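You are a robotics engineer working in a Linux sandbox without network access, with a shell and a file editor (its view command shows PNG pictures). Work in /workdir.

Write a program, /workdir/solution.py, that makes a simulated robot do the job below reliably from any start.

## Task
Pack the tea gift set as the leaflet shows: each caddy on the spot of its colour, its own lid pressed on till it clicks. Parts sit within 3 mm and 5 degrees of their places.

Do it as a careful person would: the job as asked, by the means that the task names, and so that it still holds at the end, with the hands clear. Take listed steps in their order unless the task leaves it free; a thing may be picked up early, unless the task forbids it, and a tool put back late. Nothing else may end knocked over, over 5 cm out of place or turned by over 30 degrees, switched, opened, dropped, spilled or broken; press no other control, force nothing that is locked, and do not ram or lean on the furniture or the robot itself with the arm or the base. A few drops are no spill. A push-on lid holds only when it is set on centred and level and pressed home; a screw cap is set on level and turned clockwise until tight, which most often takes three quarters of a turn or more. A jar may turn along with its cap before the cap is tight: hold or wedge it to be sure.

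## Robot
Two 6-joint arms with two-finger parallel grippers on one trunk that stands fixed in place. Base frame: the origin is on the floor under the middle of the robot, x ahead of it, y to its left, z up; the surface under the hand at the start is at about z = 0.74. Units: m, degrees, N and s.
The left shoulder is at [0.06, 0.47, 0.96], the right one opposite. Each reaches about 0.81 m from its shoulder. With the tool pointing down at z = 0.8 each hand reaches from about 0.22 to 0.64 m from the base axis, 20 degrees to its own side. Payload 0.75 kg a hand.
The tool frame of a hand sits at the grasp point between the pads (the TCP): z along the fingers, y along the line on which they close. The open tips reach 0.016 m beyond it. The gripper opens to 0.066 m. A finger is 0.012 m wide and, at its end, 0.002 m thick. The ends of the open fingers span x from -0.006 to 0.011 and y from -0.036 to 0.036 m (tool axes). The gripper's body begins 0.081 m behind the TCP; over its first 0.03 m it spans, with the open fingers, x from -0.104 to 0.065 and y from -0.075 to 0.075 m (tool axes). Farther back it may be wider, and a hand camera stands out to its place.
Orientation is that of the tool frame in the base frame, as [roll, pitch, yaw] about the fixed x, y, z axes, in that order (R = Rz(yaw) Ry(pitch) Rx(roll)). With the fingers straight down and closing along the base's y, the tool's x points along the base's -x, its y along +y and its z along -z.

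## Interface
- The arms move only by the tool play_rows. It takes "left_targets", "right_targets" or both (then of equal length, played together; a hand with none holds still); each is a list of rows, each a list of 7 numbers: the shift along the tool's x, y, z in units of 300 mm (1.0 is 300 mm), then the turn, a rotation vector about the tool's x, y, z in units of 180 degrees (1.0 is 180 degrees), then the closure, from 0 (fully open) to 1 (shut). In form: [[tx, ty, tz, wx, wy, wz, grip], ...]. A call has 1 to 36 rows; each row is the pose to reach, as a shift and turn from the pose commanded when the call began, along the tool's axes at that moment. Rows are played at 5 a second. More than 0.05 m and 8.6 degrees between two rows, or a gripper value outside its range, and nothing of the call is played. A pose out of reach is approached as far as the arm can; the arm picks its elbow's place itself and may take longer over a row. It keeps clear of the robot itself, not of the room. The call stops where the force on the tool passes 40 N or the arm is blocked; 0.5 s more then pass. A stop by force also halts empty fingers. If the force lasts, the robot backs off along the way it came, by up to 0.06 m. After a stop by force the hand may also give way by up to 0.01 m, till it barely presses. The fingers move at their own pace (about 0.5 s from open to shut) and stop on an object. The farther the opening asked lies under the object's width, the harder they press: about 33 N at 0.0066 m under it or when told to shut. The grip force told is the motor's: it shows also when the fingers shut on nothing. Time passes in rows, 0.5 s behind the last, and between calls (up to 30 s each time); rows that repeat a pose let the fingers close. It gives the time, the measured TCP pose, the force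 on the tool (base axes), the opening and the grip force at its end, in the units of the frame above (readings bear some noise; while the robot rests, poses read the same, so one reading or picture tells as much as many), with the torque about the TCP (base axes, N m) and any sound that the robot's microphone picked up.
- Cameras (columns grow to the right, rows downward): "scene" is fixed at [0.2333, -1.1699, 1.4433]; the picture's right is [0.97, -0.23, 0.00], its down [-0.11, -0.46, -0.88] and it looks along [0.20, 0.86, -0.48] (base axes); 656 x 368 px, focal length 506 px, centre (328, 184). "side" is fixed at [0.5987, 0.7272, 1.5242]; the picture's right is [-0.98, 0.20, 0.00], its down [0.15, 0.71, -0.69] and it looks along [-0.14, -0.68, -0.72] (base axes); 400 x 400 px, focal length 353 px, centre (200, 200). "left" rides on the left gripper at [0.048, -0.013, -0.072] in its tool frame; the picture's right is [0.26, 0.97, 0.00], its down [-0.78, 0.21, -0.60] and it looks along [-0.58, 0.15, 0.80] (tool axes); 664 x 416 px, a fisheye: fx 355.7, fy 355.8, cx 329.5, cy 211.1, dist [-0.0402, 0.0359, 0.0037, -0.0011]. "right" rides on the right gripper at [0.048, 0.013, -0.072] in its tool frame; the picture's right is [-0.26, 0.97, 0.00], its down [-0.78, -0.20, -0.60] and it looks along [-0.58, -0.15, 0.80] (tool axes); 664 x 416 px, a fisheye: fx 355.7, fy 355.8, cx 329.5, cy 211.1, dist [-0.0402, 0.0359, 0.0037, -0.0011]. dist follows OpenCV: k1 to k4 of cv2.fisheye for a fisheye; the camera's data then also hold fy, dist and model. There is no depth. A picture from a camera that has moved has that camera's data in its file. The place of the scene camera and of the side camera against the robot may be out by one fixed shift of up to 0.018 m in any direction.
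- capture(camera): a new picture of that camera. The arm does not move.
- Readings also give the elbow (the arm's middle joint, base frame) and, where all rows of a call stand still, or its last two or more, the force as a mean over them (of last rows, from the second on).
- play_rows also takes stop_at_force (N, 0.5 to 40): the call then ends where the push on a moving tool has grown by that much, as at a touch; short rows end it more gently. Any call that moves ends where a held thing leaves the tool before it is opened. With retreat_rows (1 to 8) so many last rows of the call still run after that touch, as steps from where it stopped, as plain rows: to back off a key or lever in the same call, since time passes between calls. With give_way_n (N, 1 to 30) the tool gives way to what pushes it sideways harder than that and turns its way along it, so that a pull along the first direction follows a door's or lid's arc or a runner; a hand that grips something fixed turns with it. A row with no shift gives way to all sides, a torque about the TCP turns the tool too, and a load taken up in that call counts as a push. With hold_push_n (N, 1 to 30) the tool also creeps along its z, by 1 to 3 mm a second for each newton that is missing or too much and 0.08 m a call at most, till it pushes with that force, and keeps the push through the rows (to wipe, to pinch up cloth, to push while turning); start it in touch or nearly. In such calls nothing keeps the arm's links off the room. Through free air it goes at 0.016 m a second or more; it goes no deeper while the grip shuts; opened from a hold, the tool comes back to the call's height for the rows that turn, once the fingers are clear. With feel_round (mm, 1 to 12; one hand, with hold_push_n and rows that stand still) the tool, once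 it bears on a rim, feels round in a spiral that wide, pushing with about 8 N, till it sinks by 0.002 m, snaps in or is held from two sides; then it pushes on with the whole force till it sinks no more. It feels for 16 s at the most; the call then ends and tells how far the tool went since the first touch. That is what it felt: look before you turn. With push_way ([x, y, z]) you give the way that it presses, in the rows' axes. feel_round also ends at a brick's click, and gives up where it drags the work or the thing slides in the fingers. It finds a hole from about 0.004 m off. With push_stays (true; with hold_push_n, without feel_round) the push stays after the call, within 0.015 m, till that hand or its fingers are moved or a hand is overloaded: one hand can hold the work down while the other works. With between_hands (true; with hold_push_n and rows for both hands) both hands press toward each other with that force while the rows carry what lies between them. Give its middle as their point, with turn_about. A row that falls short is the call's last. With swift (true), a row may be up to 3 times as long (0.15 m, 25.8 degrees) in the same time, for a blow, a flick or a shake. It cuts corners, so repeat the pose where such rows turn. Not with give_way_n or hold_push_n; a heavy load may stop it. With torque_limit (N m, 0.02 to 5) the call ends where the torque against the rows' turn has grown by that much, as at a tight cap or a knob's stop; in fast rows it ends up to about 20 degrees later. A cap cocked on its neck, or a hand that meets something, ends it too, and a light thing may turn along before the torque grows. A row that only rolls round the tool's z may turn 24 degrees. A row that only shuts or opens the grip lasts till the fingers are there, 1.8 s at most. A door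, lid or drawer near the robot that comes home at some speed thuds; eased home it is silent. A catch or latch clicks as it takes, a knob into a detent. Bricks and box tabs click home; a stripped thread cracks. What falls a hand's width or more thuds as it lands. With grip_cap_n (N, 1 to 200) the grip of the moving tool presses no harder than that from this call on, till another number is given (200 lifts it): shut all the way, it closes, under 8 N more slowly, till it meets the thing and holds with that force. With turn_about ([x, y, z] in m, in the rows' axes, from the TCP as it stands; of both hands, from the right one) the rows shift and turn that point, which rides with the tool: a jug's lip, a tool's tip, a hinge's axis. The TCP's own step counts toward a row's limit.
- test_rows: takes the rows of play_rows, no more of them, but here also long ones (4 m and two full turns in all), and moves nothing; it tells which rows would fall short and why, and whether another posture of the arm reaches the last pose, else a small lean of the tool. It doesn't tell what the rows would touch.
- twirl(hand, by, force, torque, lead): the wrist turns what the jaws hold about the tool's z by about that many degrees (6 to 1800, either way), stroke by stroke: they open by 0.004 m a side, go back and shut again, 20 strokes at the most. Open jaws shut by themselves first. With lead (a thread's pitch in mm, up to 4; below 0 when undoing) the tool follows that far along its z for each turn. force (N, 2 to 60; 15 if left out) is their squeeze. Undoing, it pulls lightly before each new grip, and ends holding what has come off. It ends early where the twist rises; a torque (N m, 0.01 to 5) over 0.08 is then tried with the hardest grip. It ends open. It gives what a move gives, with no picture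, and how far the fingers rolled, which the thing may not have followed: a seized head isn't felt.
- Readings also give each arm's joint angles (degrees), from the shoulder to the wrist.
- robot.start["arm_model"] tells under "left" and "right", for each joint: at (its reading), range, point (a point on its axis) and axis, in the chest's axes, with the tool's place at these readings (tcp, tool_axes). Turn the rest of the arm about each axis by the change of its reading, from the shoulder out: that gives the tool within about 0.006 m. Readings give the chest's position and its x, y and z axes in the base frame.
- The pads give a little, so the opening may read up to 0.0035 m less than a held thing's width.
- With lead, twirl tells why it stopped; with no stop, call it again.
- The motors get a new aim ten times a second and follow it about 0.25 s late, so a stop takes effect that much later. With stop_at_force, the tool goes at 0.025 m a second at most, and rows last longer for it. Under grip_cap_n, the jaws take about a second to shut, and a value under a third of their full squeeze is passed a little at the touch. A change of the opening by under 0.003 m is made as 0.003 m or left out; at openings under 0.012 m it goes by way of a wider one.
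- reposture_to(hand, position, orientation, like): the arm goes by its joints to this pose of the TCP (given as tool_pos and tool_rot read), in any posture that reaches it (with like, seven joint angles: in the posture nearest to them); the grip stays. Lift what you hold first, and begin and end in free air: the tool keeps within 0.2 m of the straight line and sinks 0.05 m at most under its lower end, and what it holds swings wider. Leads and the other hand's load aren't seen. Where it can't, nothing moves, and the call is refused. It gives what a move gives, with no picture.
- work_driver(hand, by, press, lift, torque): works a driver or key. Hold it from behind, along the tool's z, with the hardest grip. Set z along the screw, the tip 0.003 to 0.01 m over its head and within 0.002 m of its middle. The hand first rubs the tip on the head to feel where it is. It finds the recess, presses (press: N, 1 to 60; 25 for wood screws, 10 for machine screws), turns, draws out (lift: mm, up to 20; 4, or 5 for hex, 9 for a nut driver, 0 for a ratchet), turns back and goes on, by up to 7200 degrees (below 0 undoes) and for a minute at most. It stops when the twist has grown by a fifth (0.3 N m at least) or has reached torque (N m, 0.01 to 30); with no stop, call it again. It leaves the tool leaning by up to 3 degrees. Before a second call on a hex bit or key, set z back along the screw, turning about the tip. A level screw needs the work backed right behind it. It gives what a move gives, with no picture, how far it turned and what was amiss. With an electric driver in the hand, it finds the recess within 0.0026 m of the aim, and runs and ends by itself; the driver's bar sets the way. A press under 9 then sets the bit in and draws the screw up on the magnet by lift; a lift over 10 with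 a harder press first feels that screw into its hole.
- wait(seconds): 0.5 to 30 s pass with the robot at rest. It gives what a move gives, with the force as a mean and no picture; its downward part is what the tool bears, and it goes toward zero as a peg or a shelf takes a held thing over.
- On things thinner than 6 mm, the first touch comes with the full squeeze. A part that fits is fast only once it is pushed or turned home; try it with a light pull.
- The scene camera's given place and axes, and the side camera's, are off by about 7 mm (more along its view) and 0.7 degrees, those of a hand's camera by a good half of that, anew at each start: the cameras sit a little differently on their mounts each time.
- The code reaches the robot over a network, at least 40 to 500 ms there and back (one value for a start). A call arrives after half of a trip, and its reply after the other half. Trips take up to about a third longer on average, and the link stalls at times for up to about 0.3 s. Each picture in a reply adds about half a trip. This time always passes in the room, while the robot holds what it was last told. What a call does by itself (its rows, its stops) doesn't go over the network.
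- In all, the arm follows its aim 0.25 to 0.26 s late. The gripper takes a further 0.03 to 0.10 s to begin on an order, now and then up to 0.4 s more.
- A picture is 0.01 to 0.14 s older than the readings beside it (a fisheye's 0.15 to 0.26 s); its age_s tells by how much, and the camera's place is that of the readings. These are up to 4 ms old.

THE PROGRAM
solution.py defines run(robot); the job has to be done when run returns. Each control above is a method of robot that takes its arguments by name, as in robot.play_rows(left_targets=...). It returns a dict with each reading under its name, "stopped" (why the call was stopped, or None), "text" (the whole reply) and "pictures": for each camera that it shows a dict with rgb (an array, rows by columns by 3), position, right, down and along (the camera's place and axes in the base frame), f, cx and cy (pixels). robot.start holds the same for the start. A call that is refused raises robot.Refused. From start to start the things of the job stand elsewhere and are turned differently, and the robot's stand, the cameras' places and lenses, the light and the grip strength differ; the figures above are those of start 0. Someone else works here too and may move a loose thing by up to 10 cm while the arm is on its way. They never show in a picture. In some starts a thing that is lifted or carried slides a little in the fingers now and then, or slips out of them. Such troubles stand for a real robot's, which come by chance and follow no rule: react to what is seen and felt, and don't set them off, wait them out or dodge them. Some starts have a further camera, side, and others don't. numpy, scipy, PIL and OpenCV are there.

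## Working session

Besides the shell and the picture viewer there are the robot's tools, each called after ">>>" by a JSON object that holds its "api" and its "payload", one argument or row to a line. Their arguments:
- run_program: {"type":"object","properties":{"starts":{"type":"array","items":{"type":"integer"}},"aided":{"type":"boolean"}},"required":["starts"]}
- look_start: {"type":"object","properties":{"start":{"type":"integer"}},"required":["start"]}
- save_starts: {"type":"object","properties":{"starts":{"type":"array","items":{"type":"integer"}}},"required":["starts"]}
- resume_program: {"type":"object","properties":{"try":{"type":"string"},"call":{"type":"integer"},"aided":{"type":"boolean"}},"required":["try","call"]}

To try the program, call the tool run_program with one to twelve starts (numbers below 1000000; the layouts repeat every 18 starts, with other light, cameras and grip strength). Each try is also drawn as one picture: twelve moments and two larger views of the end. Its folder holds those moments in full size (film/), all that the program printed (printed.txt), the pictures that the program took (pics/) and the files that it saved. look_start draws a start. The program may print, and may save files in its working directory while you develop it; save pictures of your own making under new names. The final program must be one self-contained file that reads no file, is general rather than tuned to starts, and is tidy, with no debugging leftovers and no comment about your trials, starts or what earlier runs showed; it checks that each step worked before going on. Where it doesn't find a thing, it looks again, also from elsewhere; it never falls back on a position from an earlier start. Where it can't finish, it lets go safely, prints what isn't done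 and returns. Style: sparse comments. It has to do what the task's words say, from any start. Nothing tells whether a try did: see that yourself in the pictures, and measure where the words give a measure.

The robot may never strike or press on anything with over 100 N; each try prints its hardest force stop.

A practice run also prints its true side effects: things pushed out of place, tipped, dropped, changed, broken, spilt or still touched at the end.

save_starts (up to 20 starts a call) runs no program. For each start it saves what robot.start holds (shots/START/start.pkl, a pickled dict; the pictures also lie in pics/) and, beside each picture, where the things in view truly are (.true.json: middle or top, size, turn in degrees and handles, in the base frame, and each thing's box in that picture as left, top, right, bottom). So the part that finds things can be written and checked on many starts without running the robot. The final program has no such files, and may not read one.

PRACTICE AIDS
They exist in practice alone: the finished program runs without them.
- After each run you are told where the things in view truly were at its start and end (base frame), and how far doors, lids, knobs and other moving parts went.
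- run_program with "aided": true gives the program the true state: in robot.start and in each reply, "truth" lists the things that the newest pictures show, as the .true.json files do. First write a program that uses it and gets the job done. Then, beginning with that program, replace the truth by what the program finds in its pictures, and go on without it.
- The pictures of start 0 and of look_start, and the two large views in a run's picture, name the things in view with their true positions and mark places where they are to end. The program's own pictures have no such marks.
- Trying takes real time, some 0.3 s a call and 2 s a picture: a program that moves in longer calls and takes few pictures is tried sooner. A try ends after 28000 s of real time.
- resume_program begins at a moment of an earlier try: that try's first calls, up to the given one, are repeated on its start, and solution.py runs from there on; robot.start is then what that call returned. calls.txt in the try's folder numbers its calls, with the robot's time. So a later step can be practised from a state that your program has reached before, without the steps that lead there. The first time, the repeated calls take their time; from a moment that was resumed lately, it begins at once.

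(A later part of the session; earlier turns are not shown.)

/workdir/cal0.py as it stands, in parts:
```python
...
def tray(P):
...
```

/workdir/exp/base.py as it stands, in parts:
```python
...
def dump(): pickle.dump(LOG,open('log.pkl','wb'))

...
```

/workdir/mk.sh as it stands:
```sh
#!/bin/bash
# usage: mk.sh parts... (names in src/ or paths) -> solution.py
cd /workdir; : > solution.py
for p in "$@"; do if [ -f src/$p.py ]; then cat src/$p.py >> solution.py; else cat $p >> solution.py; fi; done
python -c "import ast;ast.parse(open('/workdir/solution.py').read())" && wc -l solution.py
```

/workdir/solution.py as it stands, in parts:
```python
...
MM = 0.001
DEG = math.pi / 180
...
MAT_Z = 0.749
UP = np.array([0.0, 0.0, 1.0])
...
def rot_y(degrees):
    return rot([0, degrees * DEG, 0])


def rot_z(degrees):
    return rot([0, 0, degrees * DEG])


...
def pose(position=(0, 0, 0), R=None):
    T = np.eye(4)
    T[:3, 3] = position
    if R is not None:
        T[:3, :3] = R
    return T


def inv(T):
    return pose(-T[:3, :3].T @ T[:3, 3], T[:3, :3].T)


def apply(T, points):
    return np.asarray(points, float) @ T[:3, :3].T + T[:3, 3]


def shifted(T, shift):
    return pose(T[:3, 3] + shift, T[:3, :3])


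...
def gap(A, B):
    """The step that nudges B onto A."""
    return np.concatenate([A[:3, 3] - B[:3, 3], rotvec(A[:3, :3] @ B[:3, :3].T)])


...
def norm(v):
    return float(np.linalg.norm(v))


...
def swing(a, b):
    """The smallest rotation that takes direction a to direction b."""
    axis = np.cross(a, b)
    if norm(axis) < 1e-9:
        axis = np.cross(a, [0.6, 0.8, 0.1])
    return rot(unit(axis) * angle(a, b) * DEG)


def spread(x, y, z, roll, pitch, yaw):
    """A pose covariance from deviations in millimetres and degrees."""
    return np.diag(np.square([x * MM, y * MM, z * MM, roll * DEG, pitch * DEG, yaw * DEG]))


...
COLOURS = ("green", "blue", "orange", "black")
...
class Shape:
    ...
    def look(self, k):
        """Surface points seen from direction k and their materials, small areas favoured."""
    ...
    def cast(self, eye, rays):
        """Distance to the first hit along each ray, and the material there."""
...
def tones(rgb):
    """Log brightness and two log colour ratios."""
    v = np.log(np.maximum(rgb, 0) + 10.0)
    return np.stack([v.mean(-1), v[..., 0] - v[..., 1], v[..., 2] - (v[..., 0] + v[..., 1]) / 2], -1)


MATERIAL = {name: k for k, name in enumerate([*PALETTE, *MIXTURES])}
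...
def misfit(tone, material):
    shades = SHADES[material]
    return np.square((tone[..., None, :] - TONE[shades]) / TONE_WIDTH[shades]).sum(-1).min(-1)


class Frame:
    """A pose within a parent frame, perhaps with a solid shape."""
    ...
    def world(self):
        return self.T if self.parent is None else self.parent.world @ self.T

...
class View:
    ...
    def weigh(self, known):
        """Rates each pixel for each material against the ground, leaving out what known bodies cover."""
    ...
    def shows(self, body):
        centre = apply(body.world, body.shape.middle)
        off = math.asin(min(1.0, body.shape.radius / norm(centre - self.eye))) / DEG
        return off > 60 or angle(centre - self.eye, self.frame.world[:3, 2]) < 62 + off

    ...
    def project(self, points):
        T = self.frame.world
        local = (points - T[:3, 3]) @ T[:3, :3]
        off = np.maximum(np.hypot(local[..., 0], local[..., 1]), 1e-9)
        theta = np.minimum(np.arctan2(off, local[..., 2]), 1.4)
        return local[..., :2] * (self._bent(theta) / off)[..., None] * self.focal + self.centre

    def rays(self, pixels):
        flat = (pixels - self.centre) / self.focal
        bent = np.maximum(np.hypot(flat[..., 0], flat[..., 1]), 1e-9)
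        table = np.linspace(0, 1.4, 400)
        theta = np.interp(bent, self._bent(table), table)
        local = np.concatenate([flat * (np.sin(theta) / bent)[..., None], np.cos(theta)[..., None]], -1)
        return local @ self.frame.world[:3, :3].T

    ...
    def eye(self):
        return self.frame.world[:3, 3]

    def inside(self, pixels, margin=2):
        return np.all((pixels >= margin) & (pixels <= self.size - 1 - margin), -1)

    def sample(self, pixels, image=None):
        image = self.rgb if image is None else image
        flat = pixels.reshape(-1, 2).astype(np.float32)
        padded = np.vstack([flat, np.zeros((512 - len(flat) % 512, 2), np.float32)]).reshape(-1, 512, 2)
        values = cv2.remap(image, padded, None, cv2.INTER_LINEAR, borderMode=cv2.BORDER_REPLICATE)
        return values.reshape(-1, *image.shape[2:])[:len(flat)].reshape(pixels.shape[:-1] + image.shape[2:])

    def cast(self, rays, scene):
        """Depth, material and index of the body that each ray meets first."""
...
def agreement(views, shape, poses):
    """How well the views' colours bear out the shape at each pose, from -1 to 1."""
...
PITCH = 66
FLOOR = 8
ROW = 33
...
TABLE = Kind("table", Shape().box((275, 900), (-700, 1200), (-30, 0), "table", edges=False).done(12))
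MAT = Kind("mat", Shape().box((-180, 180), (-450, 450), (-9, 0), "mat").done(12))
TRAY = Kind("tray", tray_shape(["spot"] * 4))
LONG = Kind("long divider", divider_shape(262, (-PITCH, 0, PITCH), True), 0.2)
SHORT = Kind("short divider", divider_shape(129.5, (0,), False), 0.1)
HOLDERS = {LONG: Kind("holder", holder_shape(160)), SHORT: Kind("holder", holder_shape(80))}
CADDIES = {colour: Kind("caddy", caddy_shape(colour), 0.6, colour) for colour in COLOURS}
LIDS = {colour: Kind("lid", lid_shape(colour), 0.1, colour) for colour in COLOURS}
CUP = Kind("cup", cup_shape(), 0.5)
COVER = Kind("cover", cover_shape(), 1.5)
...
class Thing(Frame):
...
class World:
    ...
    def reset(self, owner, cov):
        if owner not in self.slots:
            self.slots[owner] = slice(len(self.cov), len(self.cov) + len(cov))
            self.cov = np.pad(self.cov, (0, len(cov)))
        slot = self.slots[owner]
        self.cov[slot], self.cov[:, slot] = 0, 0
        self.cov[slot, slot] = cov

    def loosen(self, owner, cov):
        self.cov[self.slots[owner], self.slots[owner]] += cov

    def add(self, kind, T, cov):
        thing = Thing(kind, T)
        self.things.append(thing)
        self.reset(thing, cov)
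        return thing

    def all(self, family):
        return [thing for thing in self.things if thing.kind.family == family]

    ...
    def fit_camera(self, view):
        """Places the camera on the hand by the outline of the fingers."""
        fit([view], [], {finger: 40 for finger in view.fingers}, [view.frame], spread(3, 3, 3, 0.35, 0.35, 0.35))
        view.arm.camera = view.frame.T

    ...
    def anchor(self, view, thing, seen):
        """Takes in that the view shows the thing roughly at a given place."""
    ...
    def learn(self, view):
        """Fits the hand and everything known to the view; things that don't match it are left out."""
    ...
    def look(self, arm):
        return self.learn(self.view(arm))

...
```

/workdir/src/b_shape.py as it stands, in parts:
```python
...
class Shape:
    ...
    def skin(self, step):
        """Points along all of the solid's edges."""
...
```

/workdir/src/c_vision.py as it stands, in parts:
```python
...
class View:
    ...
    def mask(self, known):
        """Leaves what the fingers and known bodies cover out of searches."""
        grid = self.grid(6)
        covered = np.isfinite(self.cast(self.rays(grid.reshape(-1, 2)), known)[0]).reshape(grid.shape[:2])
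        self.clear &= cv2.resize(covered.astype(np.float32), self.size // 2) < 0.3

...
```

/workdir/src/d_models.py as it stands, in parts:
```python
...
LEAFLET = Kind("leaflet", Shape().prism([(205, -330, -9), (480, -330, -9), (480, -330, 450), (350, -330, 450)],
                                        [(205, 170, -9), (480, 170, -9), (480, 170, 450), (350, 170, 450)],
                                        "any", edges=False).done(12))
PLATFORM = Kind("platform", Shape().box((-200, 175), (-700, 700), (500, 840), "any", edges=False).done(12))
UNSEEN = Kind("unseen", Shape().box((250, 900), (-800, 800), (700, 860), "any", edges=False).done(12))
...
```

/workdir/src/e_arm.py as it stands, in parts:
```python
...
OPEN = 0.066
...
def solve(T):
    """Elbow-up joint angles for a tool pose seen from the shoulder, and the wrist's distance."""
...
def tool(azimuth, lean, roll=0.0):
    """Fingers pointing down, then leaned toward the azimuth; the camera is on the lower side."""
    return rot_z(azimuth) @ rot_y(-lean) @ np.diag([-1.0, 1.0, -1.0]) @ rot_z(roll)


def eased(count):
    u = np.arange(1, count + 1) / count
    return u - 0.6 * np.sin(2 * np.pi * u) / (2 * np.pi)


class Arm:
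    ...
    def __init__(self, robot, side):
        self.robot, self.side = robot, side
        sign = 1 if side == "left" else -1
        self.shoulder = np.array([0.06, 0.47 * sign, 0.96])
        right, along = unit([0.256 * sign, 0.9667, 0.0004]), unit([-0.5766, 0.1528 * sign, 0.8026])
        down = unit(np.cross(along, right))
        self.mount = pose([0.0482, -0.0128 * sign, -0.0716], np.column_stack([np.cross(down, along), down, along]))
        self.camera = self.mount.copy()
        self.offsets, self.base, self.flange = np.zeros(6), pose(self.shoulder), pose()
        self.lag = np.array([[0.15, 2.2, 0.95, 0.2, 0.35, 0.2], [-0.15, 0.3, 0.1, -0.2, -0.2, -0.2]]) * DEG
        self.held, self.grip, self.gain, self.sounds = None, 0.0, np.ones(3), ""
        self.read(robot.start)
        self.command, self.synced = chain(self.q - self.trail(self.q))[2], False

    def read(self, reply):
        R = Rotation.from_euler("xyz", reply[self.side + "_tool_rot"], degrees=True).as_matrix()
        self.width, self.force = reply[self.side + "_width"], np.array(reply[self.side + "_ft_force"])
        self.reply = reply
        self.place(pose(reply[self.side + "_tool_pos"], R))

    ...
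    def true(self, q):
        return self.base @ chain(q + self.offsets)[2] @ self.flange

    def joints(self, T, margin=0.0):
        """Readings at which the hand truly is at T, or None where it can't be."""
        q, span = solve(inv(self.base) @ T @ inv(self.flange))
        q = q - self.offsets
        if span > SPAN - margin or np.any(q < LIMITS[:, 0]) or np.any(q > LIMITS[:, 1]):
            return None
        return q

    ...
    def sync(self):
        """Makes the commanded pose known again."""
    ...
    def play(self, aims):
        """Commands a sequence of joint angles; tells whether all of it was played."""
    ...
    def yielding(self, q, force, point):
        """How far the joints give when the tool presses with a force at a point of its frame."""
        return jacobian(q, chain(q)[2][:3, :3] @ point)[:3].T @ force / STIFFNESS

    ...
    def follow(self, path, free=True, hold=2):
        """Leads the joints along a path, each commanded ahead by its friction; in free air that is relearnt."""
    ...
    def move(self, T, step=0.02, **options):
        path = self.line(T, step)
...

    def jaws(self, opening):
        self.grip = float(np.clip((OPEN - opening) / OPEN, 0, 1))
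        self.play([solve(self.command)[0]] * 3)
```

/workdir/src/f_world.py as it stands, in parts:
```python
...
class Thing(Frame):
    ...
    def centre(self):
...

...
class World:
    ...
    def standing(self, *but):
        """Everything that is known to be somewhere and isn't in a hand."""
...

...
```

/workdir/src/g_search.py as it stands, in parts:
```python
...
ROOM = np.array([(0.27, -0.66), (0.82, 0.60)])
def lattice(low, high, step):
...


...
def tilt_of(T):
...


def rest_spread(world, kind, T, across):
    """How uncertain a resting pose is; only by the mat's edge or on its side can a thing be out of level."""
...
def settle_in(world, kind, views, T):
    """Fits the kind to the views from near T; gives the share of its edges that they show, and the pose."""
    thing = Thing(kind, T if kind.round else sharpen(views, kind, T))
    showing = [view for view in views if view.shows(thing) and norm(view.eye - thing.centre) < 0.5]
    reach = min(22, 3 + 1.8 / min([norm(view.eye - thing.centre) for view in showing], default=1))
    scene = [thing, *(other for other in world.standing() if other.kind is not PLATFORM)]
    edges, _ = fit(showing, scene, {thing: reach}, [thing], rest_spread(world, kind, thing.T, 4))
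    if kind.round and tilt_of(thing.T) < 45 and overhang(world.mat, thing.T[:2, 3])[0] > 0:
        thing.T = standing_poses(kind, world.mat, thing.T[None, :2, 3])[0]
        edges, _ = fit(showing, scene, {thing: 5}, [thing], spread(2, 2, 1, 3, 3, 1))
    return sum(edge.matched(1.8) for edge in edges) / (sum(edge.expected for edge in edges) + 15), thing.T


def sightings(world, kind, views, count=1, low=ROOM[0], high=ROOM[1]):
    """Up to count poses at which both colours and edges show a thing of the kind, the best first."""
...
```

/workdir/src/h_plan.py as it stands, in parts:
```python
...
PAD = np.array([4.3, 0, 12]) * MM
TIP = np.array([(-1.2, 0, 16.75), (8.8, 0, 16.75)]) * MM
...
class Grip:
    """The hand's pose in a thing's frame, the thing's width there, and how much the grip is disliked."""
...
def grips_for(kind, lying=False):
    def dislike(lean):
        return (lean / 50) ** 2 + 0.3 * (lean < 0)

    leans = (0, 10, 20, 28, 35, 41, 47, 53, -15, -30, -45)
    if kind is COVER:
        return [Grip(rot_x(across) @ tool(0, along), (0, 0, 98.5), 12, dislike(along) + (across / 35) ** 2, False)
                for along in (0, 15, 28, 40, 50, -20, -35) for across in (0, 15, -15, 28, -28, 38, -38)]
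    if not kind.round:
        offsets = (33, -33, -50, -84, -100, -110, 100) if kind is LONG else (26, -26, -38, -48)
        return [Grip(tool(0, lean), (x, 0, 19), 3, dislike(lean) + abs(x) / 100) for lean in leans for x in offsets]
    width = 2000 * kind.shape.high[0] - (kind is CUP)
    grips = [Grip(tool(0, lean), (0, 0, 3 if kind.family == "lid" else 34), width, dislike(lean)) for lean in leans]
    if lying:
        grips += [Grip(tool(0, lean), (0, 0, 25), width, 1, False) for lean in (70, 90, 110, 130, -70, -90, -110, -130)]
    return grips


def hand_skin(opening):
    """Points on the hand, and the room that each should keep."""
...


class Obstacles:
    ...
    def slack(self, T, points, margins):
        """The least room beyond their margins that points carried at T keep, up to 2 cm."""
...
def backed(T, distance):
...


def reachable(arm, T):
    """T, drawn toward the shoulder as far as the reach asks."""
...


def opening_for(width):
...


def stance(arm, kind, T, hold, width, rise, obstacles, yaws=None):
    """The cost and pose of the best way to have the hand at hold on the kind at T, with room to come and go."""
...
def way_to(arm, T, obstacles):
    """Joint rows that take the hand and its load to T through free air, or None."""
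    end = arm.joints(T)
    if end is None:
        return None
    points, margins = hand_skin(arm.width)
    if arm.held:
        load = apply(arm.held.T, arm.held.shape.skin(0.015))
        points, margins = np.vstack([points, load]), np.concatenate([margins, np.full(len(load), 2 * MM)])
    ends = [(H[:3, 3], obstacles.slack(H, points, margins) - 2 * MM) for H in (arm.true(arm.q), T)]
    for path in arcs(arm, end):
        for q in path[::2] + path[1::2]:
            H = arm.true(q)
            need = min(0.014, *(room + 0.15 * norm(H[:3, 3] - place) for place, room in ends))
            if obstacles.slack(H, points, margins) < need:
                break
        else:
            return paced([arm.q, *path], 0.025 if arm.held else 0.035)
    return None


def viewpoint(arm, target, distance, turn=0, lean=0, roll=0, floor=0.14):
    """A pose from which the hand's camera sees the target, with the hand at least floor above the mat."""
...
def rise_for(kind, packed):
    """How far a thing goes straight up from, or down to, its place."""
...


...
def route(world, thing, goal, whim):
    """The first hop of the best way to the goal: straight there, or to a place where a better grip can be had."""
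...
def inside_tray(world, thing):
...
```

```bash
cd /workdir && python - <<'E'
s=open('/workdir/src/e_arm.py').read()
s=s.replace('''    def jaws(self, opening):''','''    def settle(self, T, within=0.8 * MM):
        """Goes straight to T and corrects what is left over."""
        for _ in range(4):
            if not self.move(T, 0.012):
                return False
            left = gap(T, self.true(self.q))
            if norm(left[:2]) < within and abs(left[2]) < 1.5 * within:
                break
        return True

    def press(self, T, force, point):
        """Goes straight to T and bears down there with a force, at a point of the tool's frame."""
        path = self.line(T, 0.005)
        if path is None:
            return False
        give, rows = self.yielding(path[-1], -force * UP, point), math.ceil(force / 3)
        return self.follow(path + [path[-1] + give * (k + 1) / rows for k in range(rows)], free=False, hold=3)

    def rest(self):
        """Takes the load off the tool where it stands."""
        return self.follow([self.q], free=False)

    def jaws(self, opening):''')
s=s.replace("self.play([solve(self.command)[0]] * 3)","return self.play([solve(self.command)[0]] * 3)")
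open('/workdir/src/e_arm.py','w').write(s)
s=open('/workdir/src/h_plan.py').read()
s=s.replace('''    ends = [(H[:3, 3], obstacles.slack(H, points, margins) - 2 * MM) for H in (arm.true(arm.q), T)]
''','''    ends = [(H[:3, 3], obstacles.slack(H, points, margins) - 3 * MM, apply(H, points)[:, 2].min() - 3 * MM)
            for H in (arm.true(arm.q), T)]
''')
s=s.replace('''            need = min(0.014, *(room + 0.15 * norm(H[:3, 3] - place) for place, room in ends))
            if obstacles.slack(H, points, margins) < need:
''','''            need = min(0.014, *(room + 0.15 * norm(H[:2, 3] - at[:2]) for at, room, _ in ends))
            floor = min(MAT_Z + 0.075, *(low + max(0.0, norm(H[:2, 3] - at[:2]) - 0.025) for at, _, low in ends))
            if apply(H, points)[:, 2].min() < floor or obstacles.slack(H, points, margins) < need:
''')
s=s.replace('''        return [Grip(tool(0, lean), (x, 0, 19), 3, dislike(lean) + abs(x) / 100) for lean in leans for x in offsets]''',
'''        return [Grip(tool(0, lean), (x, 0, z), 3, dislike(lean) + abs(x) / 100 + (z - 19) / 4)
                for lean in leans for x in offsets for z in (19, 23)[:1 + (lean > 40)]]''')
open('/workdir/src/h_plan.py','w').write(s)
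E
cat > src/i_skills.py <<'E'


# ---------------------------------------------------------------- looking round

class Trouble(Exception):
    """A step that didn't work out and may be tried again."""


WANTED = {COVER: 1, LONG: 1, SHORT: 3, **dict.fromkeys([*CADDIES.values(), *LIDS.values()], 1), CUP: 4}
AREAS = {"left": ((0.36, 0.04), (0.66, 0.24), (0.37, 0.26), (0.66, 0.48), (0.38, 0.48)),
         "right": ((0.37, -0.10), (0.62, -0.26), (0.38, -0.36), (0.58, -0.52))}


class Scout(World):
    """Moves the hands through free air and finds the things with their cameras."""

    def __init__(self, robot):
        super().__init__(robot)
        self.unseen = [Thing(UNSEEN, pose())]
        self.parked = set()

    def travel(self, arm, T):
        for other in self.arms:
            if other is not arm:
                self.park(other)
        self.parked.discard(arm)
        self.go(arm, T)

    def go(self, arm, T):
        if not arm.synced:
            arm.sync()
        path = way_to(arm, T, Obstacles(self.standing() + self.unseen))
        if path is None:
            raise Trouble(f"the {arm.side} hand has no free way")
        if not arm.follow(path, hold=3):
            raise Trouble(f"the {arm.side} arm was stopped on its way")

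    def park(self, arm):
        if arm not in self.parked:
            self.go(arm, pose(arm.shoulder + [0.25, 0, 0.05], tool(0, 0)))
            self.parked.add(arm)

    def visit(self, arm, place, *how):
        """Brings the camera to bear on a place of the mat, if the arm can."""
        T = viewpoint(arm, np.array([*place[:2], MAT_Z]), *how)
        if T is not None:
            self.travel(arm, T)
        return T is not None

    def find_tray(self, arm):
        for place in ((0.55, -0.03), (0.55, -0.2), (0.55, 0.15), (0.42, -0.03)):
            if not self.visit(arm, place, 0.36, 10 * arm.sign):
                continue
            view = self.view(arm)
            view.weigh()
            found = sightings(self, TRAY, [view], 1, (0.35, -0.4), (0.8, 0.35))
            if not found:
                continue
            if self.tray is None:
                self.tray = self.add(TRAY, found[0], spread(50, 50, 0.01, 0.001, 0.001, 5))
                self.mat = self.add(MAT, found[0] @ pose([-0.055, 0, 0]), spread(30, 30, 0.01, 0.001, 0.001, 5))
                self.surroundings += [Thing(kind, pose(), self.mat) for kind in (TABLE, LEAFLET)]
            self.anchor(view, self.tray, found[0][:3, 3])
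            self.learn(view)
            if self.tray.matched > 0.6 * self.tray.expected:
                return view
        raise Trouble("the tray is not to be seen")

    def calibrate(self, arm):
        """Learns the arm's errors from views of the tray in very different postures."""
        self.fit_camera(self.view(arm, self.robot.start["pictures"][arm.side]))
        views = [self.find_tray(arm)]
        for aside, distance, turn, lean, roll in ((0, 0.27, -35, -5, 0), (0, 0.24, 35, 10, 0),
                                                  (0.03, 0.2, 0, 30, 20), (0.05, 0.17, -10, 0, -20)):
            if self.visit(arm, self.tray.centre + [0, arm.sign * aside, 0], distance, arm.sign * turn, lean, roll):
                views.append(self.look(arm))
        return views

    def sweep(self, arm, turn=0):
        return [self.look(arm) for place in AREAS[arm.side] if self.visit(arm, place, 0.33, turn, -15)]

    def spot_colours(self, views):
        """The colours of the tray's spots, from its left end on."""
        spots = apply(self.tray.T, [[ROW * MM, (1.5 - k) * PITCH * MM, FLOOR * MM] for k in range(4)])
        off = np.zeros((4, 4))
        for view in views:
            pixels = view.project(spots)
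            seen = view.inside(pixels) & (view.cast(view.rays(pixels), [self.tray])[1] == MATERIAL["spot"])
            misfits = misfit(tones(view.sample(pixels))[:, None], [MATERIAL[colour] for colour in COLOURS])
            off += seen[:, None] * np.minimum(misfits, 30)
        return [COLOURS[k] for k in min(itertools.permutations(range(4)), key=lambda order: off[range(4), order].sum())]

    def missing(self):
        counts = {kind: count - sum(thing.kind is kind and not thing.lost for thing in self.things)
                  for kind, count in WANTED.items()}
        return {kind: count for kind, count in counts.items() if count > 0}

    def discover(self, views, *within):
        """Searches the views for all that is missing."""
        for view in views:
            view.frame.parent.T = view.arm.true(view.q)
            view.weigh()
            view.mask([thing for thing in self.things if not thing.lost and thing.kind is not MAT and view.shows(thing)])
        for kind, count in self.missing().items():
            for T in sightings(self, kind, views, count, *within):
                lost = [thing for thing in self.things if thing.kind is kind and thing.lost]
                thing = min(lost, key=lambda other: norm(other.T[:3, 3] - T[:3, 3]), default=None)
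                if thing is None:
                    thing = self.add(kind, T, rest_spread(self, kind, T, 2))
                    if kind in HOLDERS:
                        thing.holder = self.add(HOLDERS[kind], T, rest_spread(self, kind, T, 2))
                thing.T, thing.lost, thing.packed = T, False, False
                self.reset(thing, rest_spread(self, kind, T, 2))
                for view in views:
                    view.mask([thing])

    def survey(self):
        views = [view for arm in self.arms for view in self.calibrate(arm) + self.sweep(arm)]
        self.discover(views)
        self.colours = self.spot_colours(views)
        self.search()
        self.unseen = []

    def search(self):
        """Looks for whatever is missing: first round where it last was, then everywhere from other sides."""
        for thing in self.things:
            if thing.lost:
                last = thing.centre
                arm = min(self.arms, key=lambda arm: norm(arm.shoulder - last))
                views = [self.look(arm) for turn, lean in ((-35, -15), (35, -15), (0, 15))
                         if self.visit(arm, last, 0.26, turn, lean)]
                self.discover(views, np.maximum(last[:2] - 0.15, ROOM[0]), np.minimum(last[:2] + 0.15, ROOM[1]))
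        for turn in (35, -35):
            if self.missing():
                self.discover([view for arm in self.arms for view in self.sweep(arm, turn)])


# ---------------------------------------------------------------- picking and placing

def aligned(kind, target, T):
    """The pose that looks the same as target and is nearest to T."""
    if kind.round:
        return pose(target[:3, 3], swing(T[:3, 2], target[:3, 2]) @ T[:3, :3])
    return target if target[:3, 0] @ T[:3, 0] > 0 else target @ pose(R=rot_z(180))


def pinched(kind, T):
    """A pose in the hand's frame after the closing fingers have centred the thing."""
    if kind in HOLDERS:
        grip, turn = PAD, swing(T[:3, 1], [0, np.sign(T[1, 1]), 0])
        return pose(grip + turn @ (T[:3, 3] - grip) * [1, 0, 1], turn @ T[:3, :3])
    origin, axis = (T[:3, 3], T[:3, 2]) if kind.round else (apply(T, [0, 0, 0.1003]), T[:3, 0])
    grip, turn = origin + axis * (axis @ (PAD - origin)), swing(axis, axis * [1, 0, 1])
    return pose(grip * [1, 0, 1] + turn @ (T[:3, 3] - grip), turn @ T[:3, :3])


def slide_spread(thing):
    """How a held thing may have slid and swung about the pads."""
    carry = np.eye(6)
    carry[:3, 3:] = np.cross(np.eye(3), thing.T[:3, 3] - PAD).T
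    stiff = 0.6 if thing.kind in HOLDERS else 1.5
    return carry @ spread(2, 0.3, 2, stiff, 4, stiff) @ carry.T


class Handler(Scout):
    """Picks things up and sets them down, watching them all the while."""

    def watch(self, arm, thing):
        """Looks at a loose thing; whatever has gone from its place is marked as lost."""
        self.loosen(thing, rest_spread(self, thing.kind, thing.T, 2) / 2)
        view = self.look(arm)
        for other in self.things:
            near = other.kind in WANTED and not other.packed and norm(other.centre - view.eye) < 0.3
            if near and other.expected > 40 and other.matched < 0.2 * other.expected:
                other.lost = True
        thing.lost = thing.matched < 0.35 * thing.expected or thing.matched < 10
        if any(other.lost for other in self.things if other.expected or other is thing):
            raise Trouble("something isn't where it was")

    def pick(self, thing, hop):
        arm, width, hold = hop.arm, hop.grip.width, inv(thing.T) @ hop.hand
        top = apply(thing.T, thing.shape.skin(0.05))[:, 2].max()
        depth = (top - apply(hop.hand, TIP)[:, 2].min() + 5 * MM) / -hop.hand[2, 2]
        far = backed(hop.hand, min(depth + 0.03, 0.075))
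        far[2, 3] += max(0.0, MAT_Z + 0.07 - apply(far, TIP)[:, 2].min())
        arm.grip = closure(opening_for(width))
        self.travel(arm, reachable(arm, far))
        self.watch(arm, thing)
        self.confirm(arm, thing, hold, width)
        self.must(arm.move(reachable(arm, backed(thing.T @ hold, min(depth, 0.05)))), "the approach was stopped")
        self.watch(arm, thing)
        self.confirm(arm, thing, hold, width)
        self.must(arm.settle(thing.T @ hold, 1.2 * MM), "the approach was stopped")
        self.must(norm(gap(thing.T @ hold, arm.hand.T)[:3]) < 4 * MM, "the fingers met something")
        arm.jaws(width - 0.008)
        self.must(abs(arm.width - width) < 7 * MM, f"the fingers missed the {thing.kind.name}")
        rise = rise_for(thing.kind, inside_tray(self, thing))
        thing.T, thing.parent, thing.packed = pinched(thing.kind, inv(arm.hand.T) @ thing.T), arm.hand, False
        arm.held = thing
        self.reset(thing, slide_spread(thing) / 4)
        self.must(arm.move(reachable(arm, shifted(arm.hand.T, rise * UP)), 0.012), "the lift was stopped")
        self.check_hold(arm)

    def confirm(self, arm, thing, hold, width):
        """Makes sure that a planned grip still has room."""
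        hand = thing.T @ hold
        room = Obstacles(self.standing(thing)).slack(hand, *hand_skin(opening_for(width)))
        self.must(arm.joints(hand) is not None and room > -1 * MM, f"the {thing.kind.name} needs another grip")

    @staticmethod
    def must(condition, otherwise):
        if not condition:
            raise Trouble(otherwise)

    def check_hold(self, arm):
        """Sees how the thing now sits in the fingers."""
        thing = arm.held
        self.loosen(thing, slide_spread(thing))
        view = self.look(arm)
        if thing.matched < 0.45 * thing.expected:
            view.weigh()
            slides = np.array([pose(PAD + [x, 0, z], rot_y(turn)) @ pose(-PAD) @ thing.T
                               for x, z in lattice((-0.02, -0.02), (0.021, 0.021), 0.004) for turn in range(-40, 41, 4)])
            thing.T = slides[agreement([view], thing.shape, arm.hand.T @ slides).argmax()]
            self.reset(thing, slide_spread(thing))
            self.learn(view)
        self.must(thing.matched >= max(10, 0.35 * thing.expected), f"the {thing.kind.name} isn't seen in the hand")

    def over(self, arm, target, height):
        """The hand's pose that has its load at a height over the target."""
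        thing = arm.held
        return shifted(aligned(thing.kind, target.world, thing.world), height * UP) @ inv(thing.T)

    def carry(self, arm, target, rise):
        """Brings the held thing over the target, in a stance from which it can be set down."""
        thing = arm.held
        for _ in range(3):
            obstacles = Obstacles(self.standing())
            hand = stance(arm, thing.kind, target.world, inv(thing.T), arm.width, rise, obstacles)[1]
            self.must(hand is not None, f"the {thing.kind.name} can't be set down in this grip")
            self.travel(arm, shifted(hand, rise * UP))
            self.check_hold(arm)
            hand = self.over(arm, target, 0)
            if arm.joints(hand) is not None and obstacles.slack(hand, *hand_skin(opening_for(arm.width))) > -1 * MM:
                return
        raise Trouble(f"the {thing.kind.name} keeps sliding")

    def place(self, arm, target, final):
        thing = arm.held
        entry, force = SEATING[thing.kind.family] if final else (0.005, 1)
        self.carry(arm, target, rise_for(thing.kind, final))
        self.must(arm.settle(self.over(arm, target, entry), 0.8 * MM if final else 2 * MM), "the descent was stopped")
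        if final:
            self.check_hold(arm)
            if norm(gap(self.over(arm, target, entry), arm.hand.T)[:2]) > 0.9 * MM:
                self.must(arm.settle(self.over(arm, target, entry)), "the descent was stopped")
        hand = self.over(arm, target, 0)
        self.must(arm.press(hand, force, thing.T[:3, 3]), "the descent was stopped")
        if force > 3:
            arm.rest()
        self.release(arm, target)

    def release(self, arm, target):
        thing, T = arm.held, arm.held.world
        arm.jaws(opening_for(arm.width + 2 * MM))
        thing.parent, arm.held = None, None
        thing.T = aligned(thing.kind, target.world, T)
        thing.T[:2, 3] = T[:2, 3]
        self.reset(thing, spread(1.5, 1.5, 1.5, 2, 2, 1) if tilt_of(T) < 45 else spread(5, 5, 2, 8, 8, 8))
        self.withdraw(arm)
        self.look(arm)

    def withdraw(self, arm):
        self.must(arm.move(reachable(arm, backed(arm.hand.T, 0.05)), 0.012), "the hand can't draw back")


# The height over its place at which each family is lined up, and the force that it is set down with.
SEATING = {"long divider": (0.035, 4), "short divider": (0.035, 4), "caddy": (0.005, 1), "lid": (0.013, 15),
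           "cup": (0.005, 1), "cover": (0.066, 4)}
E
cat > src/j_job.py <<'E'


# ---------------------------------------------------------------- the job

class Packer(Handler):
    def __init__(self, robot):
        super().__init__(robot)
        self.random = np.random.default_rng(1)

    def in_tray(self, x, y, yaw=0):
        return Frame(pose([x * MM, y * PITCH * MM, FLOOR * MM], rot_z(yaw)), self.tray)

    def of_kind(self, kind):
        return [thing for thing in self.things if thing.kind is kind]

    def steps(self):
        """The leaflet's steps in order: kinds and their places."""
        yield LONG, self.in_tray(0, 0, 90)
        for y in (-1, 0, 1):
            yield SHORT, self.in_tray(0, y)
        for k, colour in enumerate(self.colours):
            yield CADDIES[colour], self.in_tray(ROW, 1.5 - k)
        for colour in self.colours:
            yield LIDS[colour], Frame(pose([0, 0, 0.0475]), self.of_kind(CADDIES[colour])[0])
        for y in (-1.5, -0.5, 0.5, 1.5):
            yield CUP, self.in_tray(-ROW, y)
        yield COVER, self.in_tray(0, 0, 90)

    def pack(self, kind, goal):
        thing = min((thing for thing in self.of_kind(kind) if not thing.packed), key=lambda thing: norm(thing.T[:3, 3] - goal.world[:3, 3]))
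        for attempt in range(5):
            try:
                self.search()
                hop = route(self, thing, goal.world, lambda: 0)
                self.must(hop, f"no way to pack the {kind.name}")
                self.pick(thing, hop)
                self.place(hop.arm, goal if hop.final else Frame(hop.target), hop.final)
                if hop.final:
                    thing.packed = True
                    return
            except Trouble as trouble:
                print(trouble)
                if any(arm.held for arm in self.arms):
                    raise


def run(robot):
    packer = Packer(robot)
    packer.survey()
    for kind, goal in packer.steps():
        packer.pack(kind, goal)
E
python - <<'E'
s=open('/workdir/src/e_arm.py').read()
s=s.replace('''        sign = 1 if side == "left" else -1
''','''        self.sign = sign = 1 if side == "left" else -1
''')
s=s.replace("self.grip = float(np.clip((OPEN - opening) / OPEN, 0, 1))","self.grip = closure(opening)")
s=s.replace("def eased(count):",'''def closure(opening):
    return float(np.clip((OPEN - opening) / OPEN, 0, 1))


def eased(count):''')
open('/workdir/src/e_arm.py','w').write(s)
s=open('/workdir/src/g_search.py').read()
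s=s.replace("scene = [thing, *(other for other in world.standing() if other.kind is not PLATFORM)]","scene = [thing, *(other for other in world.standing() if other.kind is not TRAY or kind is not TRAY)]")
open('/workdir/src/g_search.py','w').write(s)
E
cat > exp/log.py <<'E'


# ---- dev only
import pickle, os, re, time, traceback
np.set_printoptions(precision=1, suppress=True, linewidth=200)
START = int((re.findall(r'start(\d+)', os.getcwd()) or [0])[-1])
class Rec:
    def __init__(s, r): s.r, s.start, s.log, s.truth, s.t = r, r.start, [], {}, 0
    def __getattr__(s, n):
        def call(**k):
            try: rep = getattr(s.r, n)(**k)
            except s.r.Refused as e:
                say('REFUSED', n, e); raise
            s.log.append((n, k, {**rep, 'pictures': {c: {a: b for a, b in p.items() if a != 'rgb'} for c, p in (rep.get('pictures') or {}).items()}}))
            s.t = rep.get('time', s.t)
            if rep.get('truth'): s.truth = rep['truth']
            if rep.get('stopped'): say('STOP', n, rep['stopped'])
            extra = [l for l in rep['text'].split('\n') if not re.match(r'(time|left_|right_|chest|picture|truth|$)', l)]
            if extra and n != 'capture': say('TEXT', ' | '.join(extra)[:160])
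            return rep
        return call if n != 'Refused' else s.r.Refused
OUT = open('dev.txt', 'w') if 'NOFILE' not in globals() else None
def say(*a):
    line = f'[{len(REC.log)} {REC.t:.0f}s] ' + ' '.join(map(str, a))
    if OUT: OUT.write(line + '\n'); OUT.flush()
    else: print(line)
def mmdeg(g): return np.r_[g[:3] / MM, g[3:] / DEG].round(1)
def wrap(cls, name, after=None, before=None):
    f = getattr(cls, name)
    def g(self, *a, **k):
        b = before(self, *a, **k) if before else None
        try: r = f(self, *a, **k)
        except Trouble as e:
            if not hasattr(e, 'said'): e.said = 1; say('TROUBLE', name, e)
            raise
        if after: after(self, b, r, *a, **k)
        return r
    setattr(cls, name, g)
def truth_gap(w, th):
    C = [t for t in REC.truth or [] if all(x in t['name'] for x in th.kind.name.split()) and ('lid' in t['name']) == (th.kind.family == 'lid')]
    if not C: return ''
    o = w.tray.T[:3, 3] + 0; true = np.array([.54 + .05 * round((o[0] - .54) / .05), -.02 + .05 * round((o[1] + .02) / .05), MAT_Z])
    c = apply(inv(w.tray.T), th.centre) + true; t = min(C, key=lambda t: norm(t['centre'] - c))
    return f"est-true {((c - t['centre']) / MM).round(1)} tilt {tilt_of(th.world):.1f}/{t['tilt']}"
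def held_state(w, b, r, arm):
    th = arm.held; say(' hold', f'{th.matched}/{th.expected}', 'moved', mmdeg(gap(th.T, b)), f'w {arm.width * 1e3:.1f}', truth_gap(w, th))
def released(w, b, r, arm, target):
    say(' released', f'{b.matched}/{b.expected}', 'off', mmdeg(gap(b.T, aligned(b.kind, target.world, b.T))), truth_gap(w, b))
wrap(Handler, 'pick', before=lambda w, th, hop: say('PICK', th.kind.name, hop.arm.side, f'lean {180 - tilt_of(hop.grip.T):.0f} x {hop.grip.T[0, 3] * 1e3:.0f} cost {hop.cost:.1f}', 'final' if hop.final else f'relay {(hop.target[:3, 3] * 1e3).round()}', 'at', (th.centre * 1e3).round(), 'q', (hop.arm.joints(hop.hand) / DEG).round()))
wrap(Handler, 'watch', before=lambda w, arm, th: th.T, after=lambda w, b, r, arm, th: say(' watch', f'{th.matched}/{th.expected}', 'moved', mmdeg(gap(th.T, b)), truth_gap(w, th)))
wrap(Handler, 'check_hold', before=lambda w, arm: arm.held.T, after=held_state)
wrap(Handler, 'release', before=lambda w, arm, t: arm.held, after=released)
wrap(Handler, 'place'); wrap(Scout, 'go')
wrap(Scout, 'discover', before=lambda w, *a: (set(t for t in w.things if not t.lost), time.process_time()), after=lambda w, b, r, *a: say('FOUND', [(t.kind.name, *(t.centre[:2] * 1e3).round().astype(int).tolist(), round(tilt_of(t.T))) for t in w.things if t not in b[0] and not t.lost and t.kind in WANTED], 'missing', [k.name for k in w.missing()], f'{time.process_time() - b[1]:.0f}s'))
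wrap(Arm, 'settle', before=lambda a, *x: len(REC.log), after=lambda a, b, r, T, *x: say('  settle', len(REC.log) - b, mmdeg(gap(a.hand.T, T))))
wrap(Arm, 'press', after=lambda a, b, r, T, F, p: say('  press', F, mmdeg(gap(a.hand.T, T)), 'F', a.reply.get(a.side + '_mean force'), 'q', (a.q / DEG).round()))
wrap(Arm, 'rest', before=lambda a: a.hand.T, after=lambda a, b, r: say('  rest', mmdeg(gap(a.hand.T, b))))
wrap(Arm, 'jaws', before=lambda a, o: a.hand.T, after=lambda a, b, r, o: say('  jaws', f'{o * 1e3:.0f} -> {a.width * 1e3:.1f}', a.reply[a.side + '_finger_force'], mmdeg(gap(a.hand.T, b))))
_run = run
def run(robot):
    global REC
    REC = Rec(robot)
    try: _run(REC)
    except Exception:
        say('CRASH', traceback.format_exc()[-1500:]); print('CRASH')
    finally:
        if OUT: pickle.dump((robot.start, REC.log), open('calls.pkl', 'wb'))
E
cat > exp/only.py <<'E'
_steps = Packer.steps
def steps(self):
    S = list(_steps(self)); k = (START // 18) % 10
    return {0: S, 1: S, 2: S[:4], 3: [S[4], S[7], S[8], S[11]], 4: S[12:], 5: S[:4] + S[16:], 6: S[4:12]}.get(k, S)
Packer.steps = steps
E
cat > mkall.sh <<'E'
#!/bin/bash
cd /workdir; ./mk.sh a_geom p0_palette b_shape c_vision d_models e_arm f_world g_search h_plan i_skills j_job "$@"
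E
chmod +x mkall.sh; ./mkall.sh exp/log.py exp/only.py; export OMP_NUM_THREADS=1; python t20.py 6 9 17; python -m pyflakes solution.py 2>&1 | head
```

```text
1755 solution.py
6 div:r0(0.4) div:r0(0.3) div:r0(0.3) div:r10(0.5) cad:l35(0.8) cad:l0(1.7)r20(0.2) cad:r10(0.1) cad:r20(0.2) lid:l35(0.7) lid:l0(1.7)r20(0.2) lid:l0(1.5)r10(0.0) cup:r10(0.2) cup:l28(1.9)r10(0.1) cup:r28(0.4) cup:l28(0.4) cov:r15(0.3) [8s 0.7]
9 div:r10(1.1)!WAY div:r10(0.4) div:r20(0.7) div:l20(0.5) cad:l20(0.2) cad:l28(1.1) cad:r28(0.3) cad:l0(1.7)r20(0.2) lid:l20(0.2) lid:l28(0.7) lid:l45(1.7) cup:l53(1.9) cup:l28(0.7) cup:l20(0.3) cup:l41(2.2)l10(0.1) cov:r31(0.7) [6s 0.5]
17 div:r41(3.2) div:r28(0.9) div:l35(1.0) div:l20(0.5) cad:l28(0.4) cad:l41(1.4) cad:l0(2.8)r47(1.3) cad:l0(2.0)r35(0.5) lid:l28(0.4) lid:l35(0.6) lid:l47(1.8) cup:r35(0.7) cup:l28(0.7) cup:l20(0.2) cup:l35(2.1)l10(0.1) cov:r46(2.2) [5s 0.5]
python3.13: No module named pyflakes
```

```bash
cd /workdir && ls && cat mkall.sh && wc -l src/* exp/*
```

```text
anch.pkl
ba.py
cal0.py
cal2.pkl
dev.py
dims.pkl
exp
mk.sh
mkall.sh
mod.py
mod2.py
mont.py
old_vision.py
pics
rp.py
runs
shots
solution.py
src
start0
t1.py
t10.py
t11.py
t12.py
t13.py
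t14.py
t15.py
t16.py
t17.py
t18.py
t19.py
t2.py
t20.py
t3.py
t4.py
t5.py
t6.py
t7.py
t8.py
t9.py
tones.pkl
tr.py
v
#!/bin/bash
cd /workdir; ./mk.sh a_geom p0_palette b_shape c_vision d_models e_arm f_world g_search h_plan i_skills j_job "$@"
   101 src/a_geom.py
   155 src/b_shape.py
   227 src/c_vision.py
   114 src/d_models.py
   196 src/e_arm.py
   159 src/f_world.py
   122 src/g_search.py
   252 src/h_plan.py
   279 src/i_skills.py
    51 src/j_job.py
   182 src/old_vision.py
    27 src/p0_palette.py
    44 exp/base.py
    10 exp/e1.py
    39 exp/e2.py
    28 exp/e3.py
    36 exp/e4.py
    32 exp/e5.py
    52 exp/e6.py
    18 exp/e7.py
    67 exp/log.py
     5 exp/only.py
  2196 total
```

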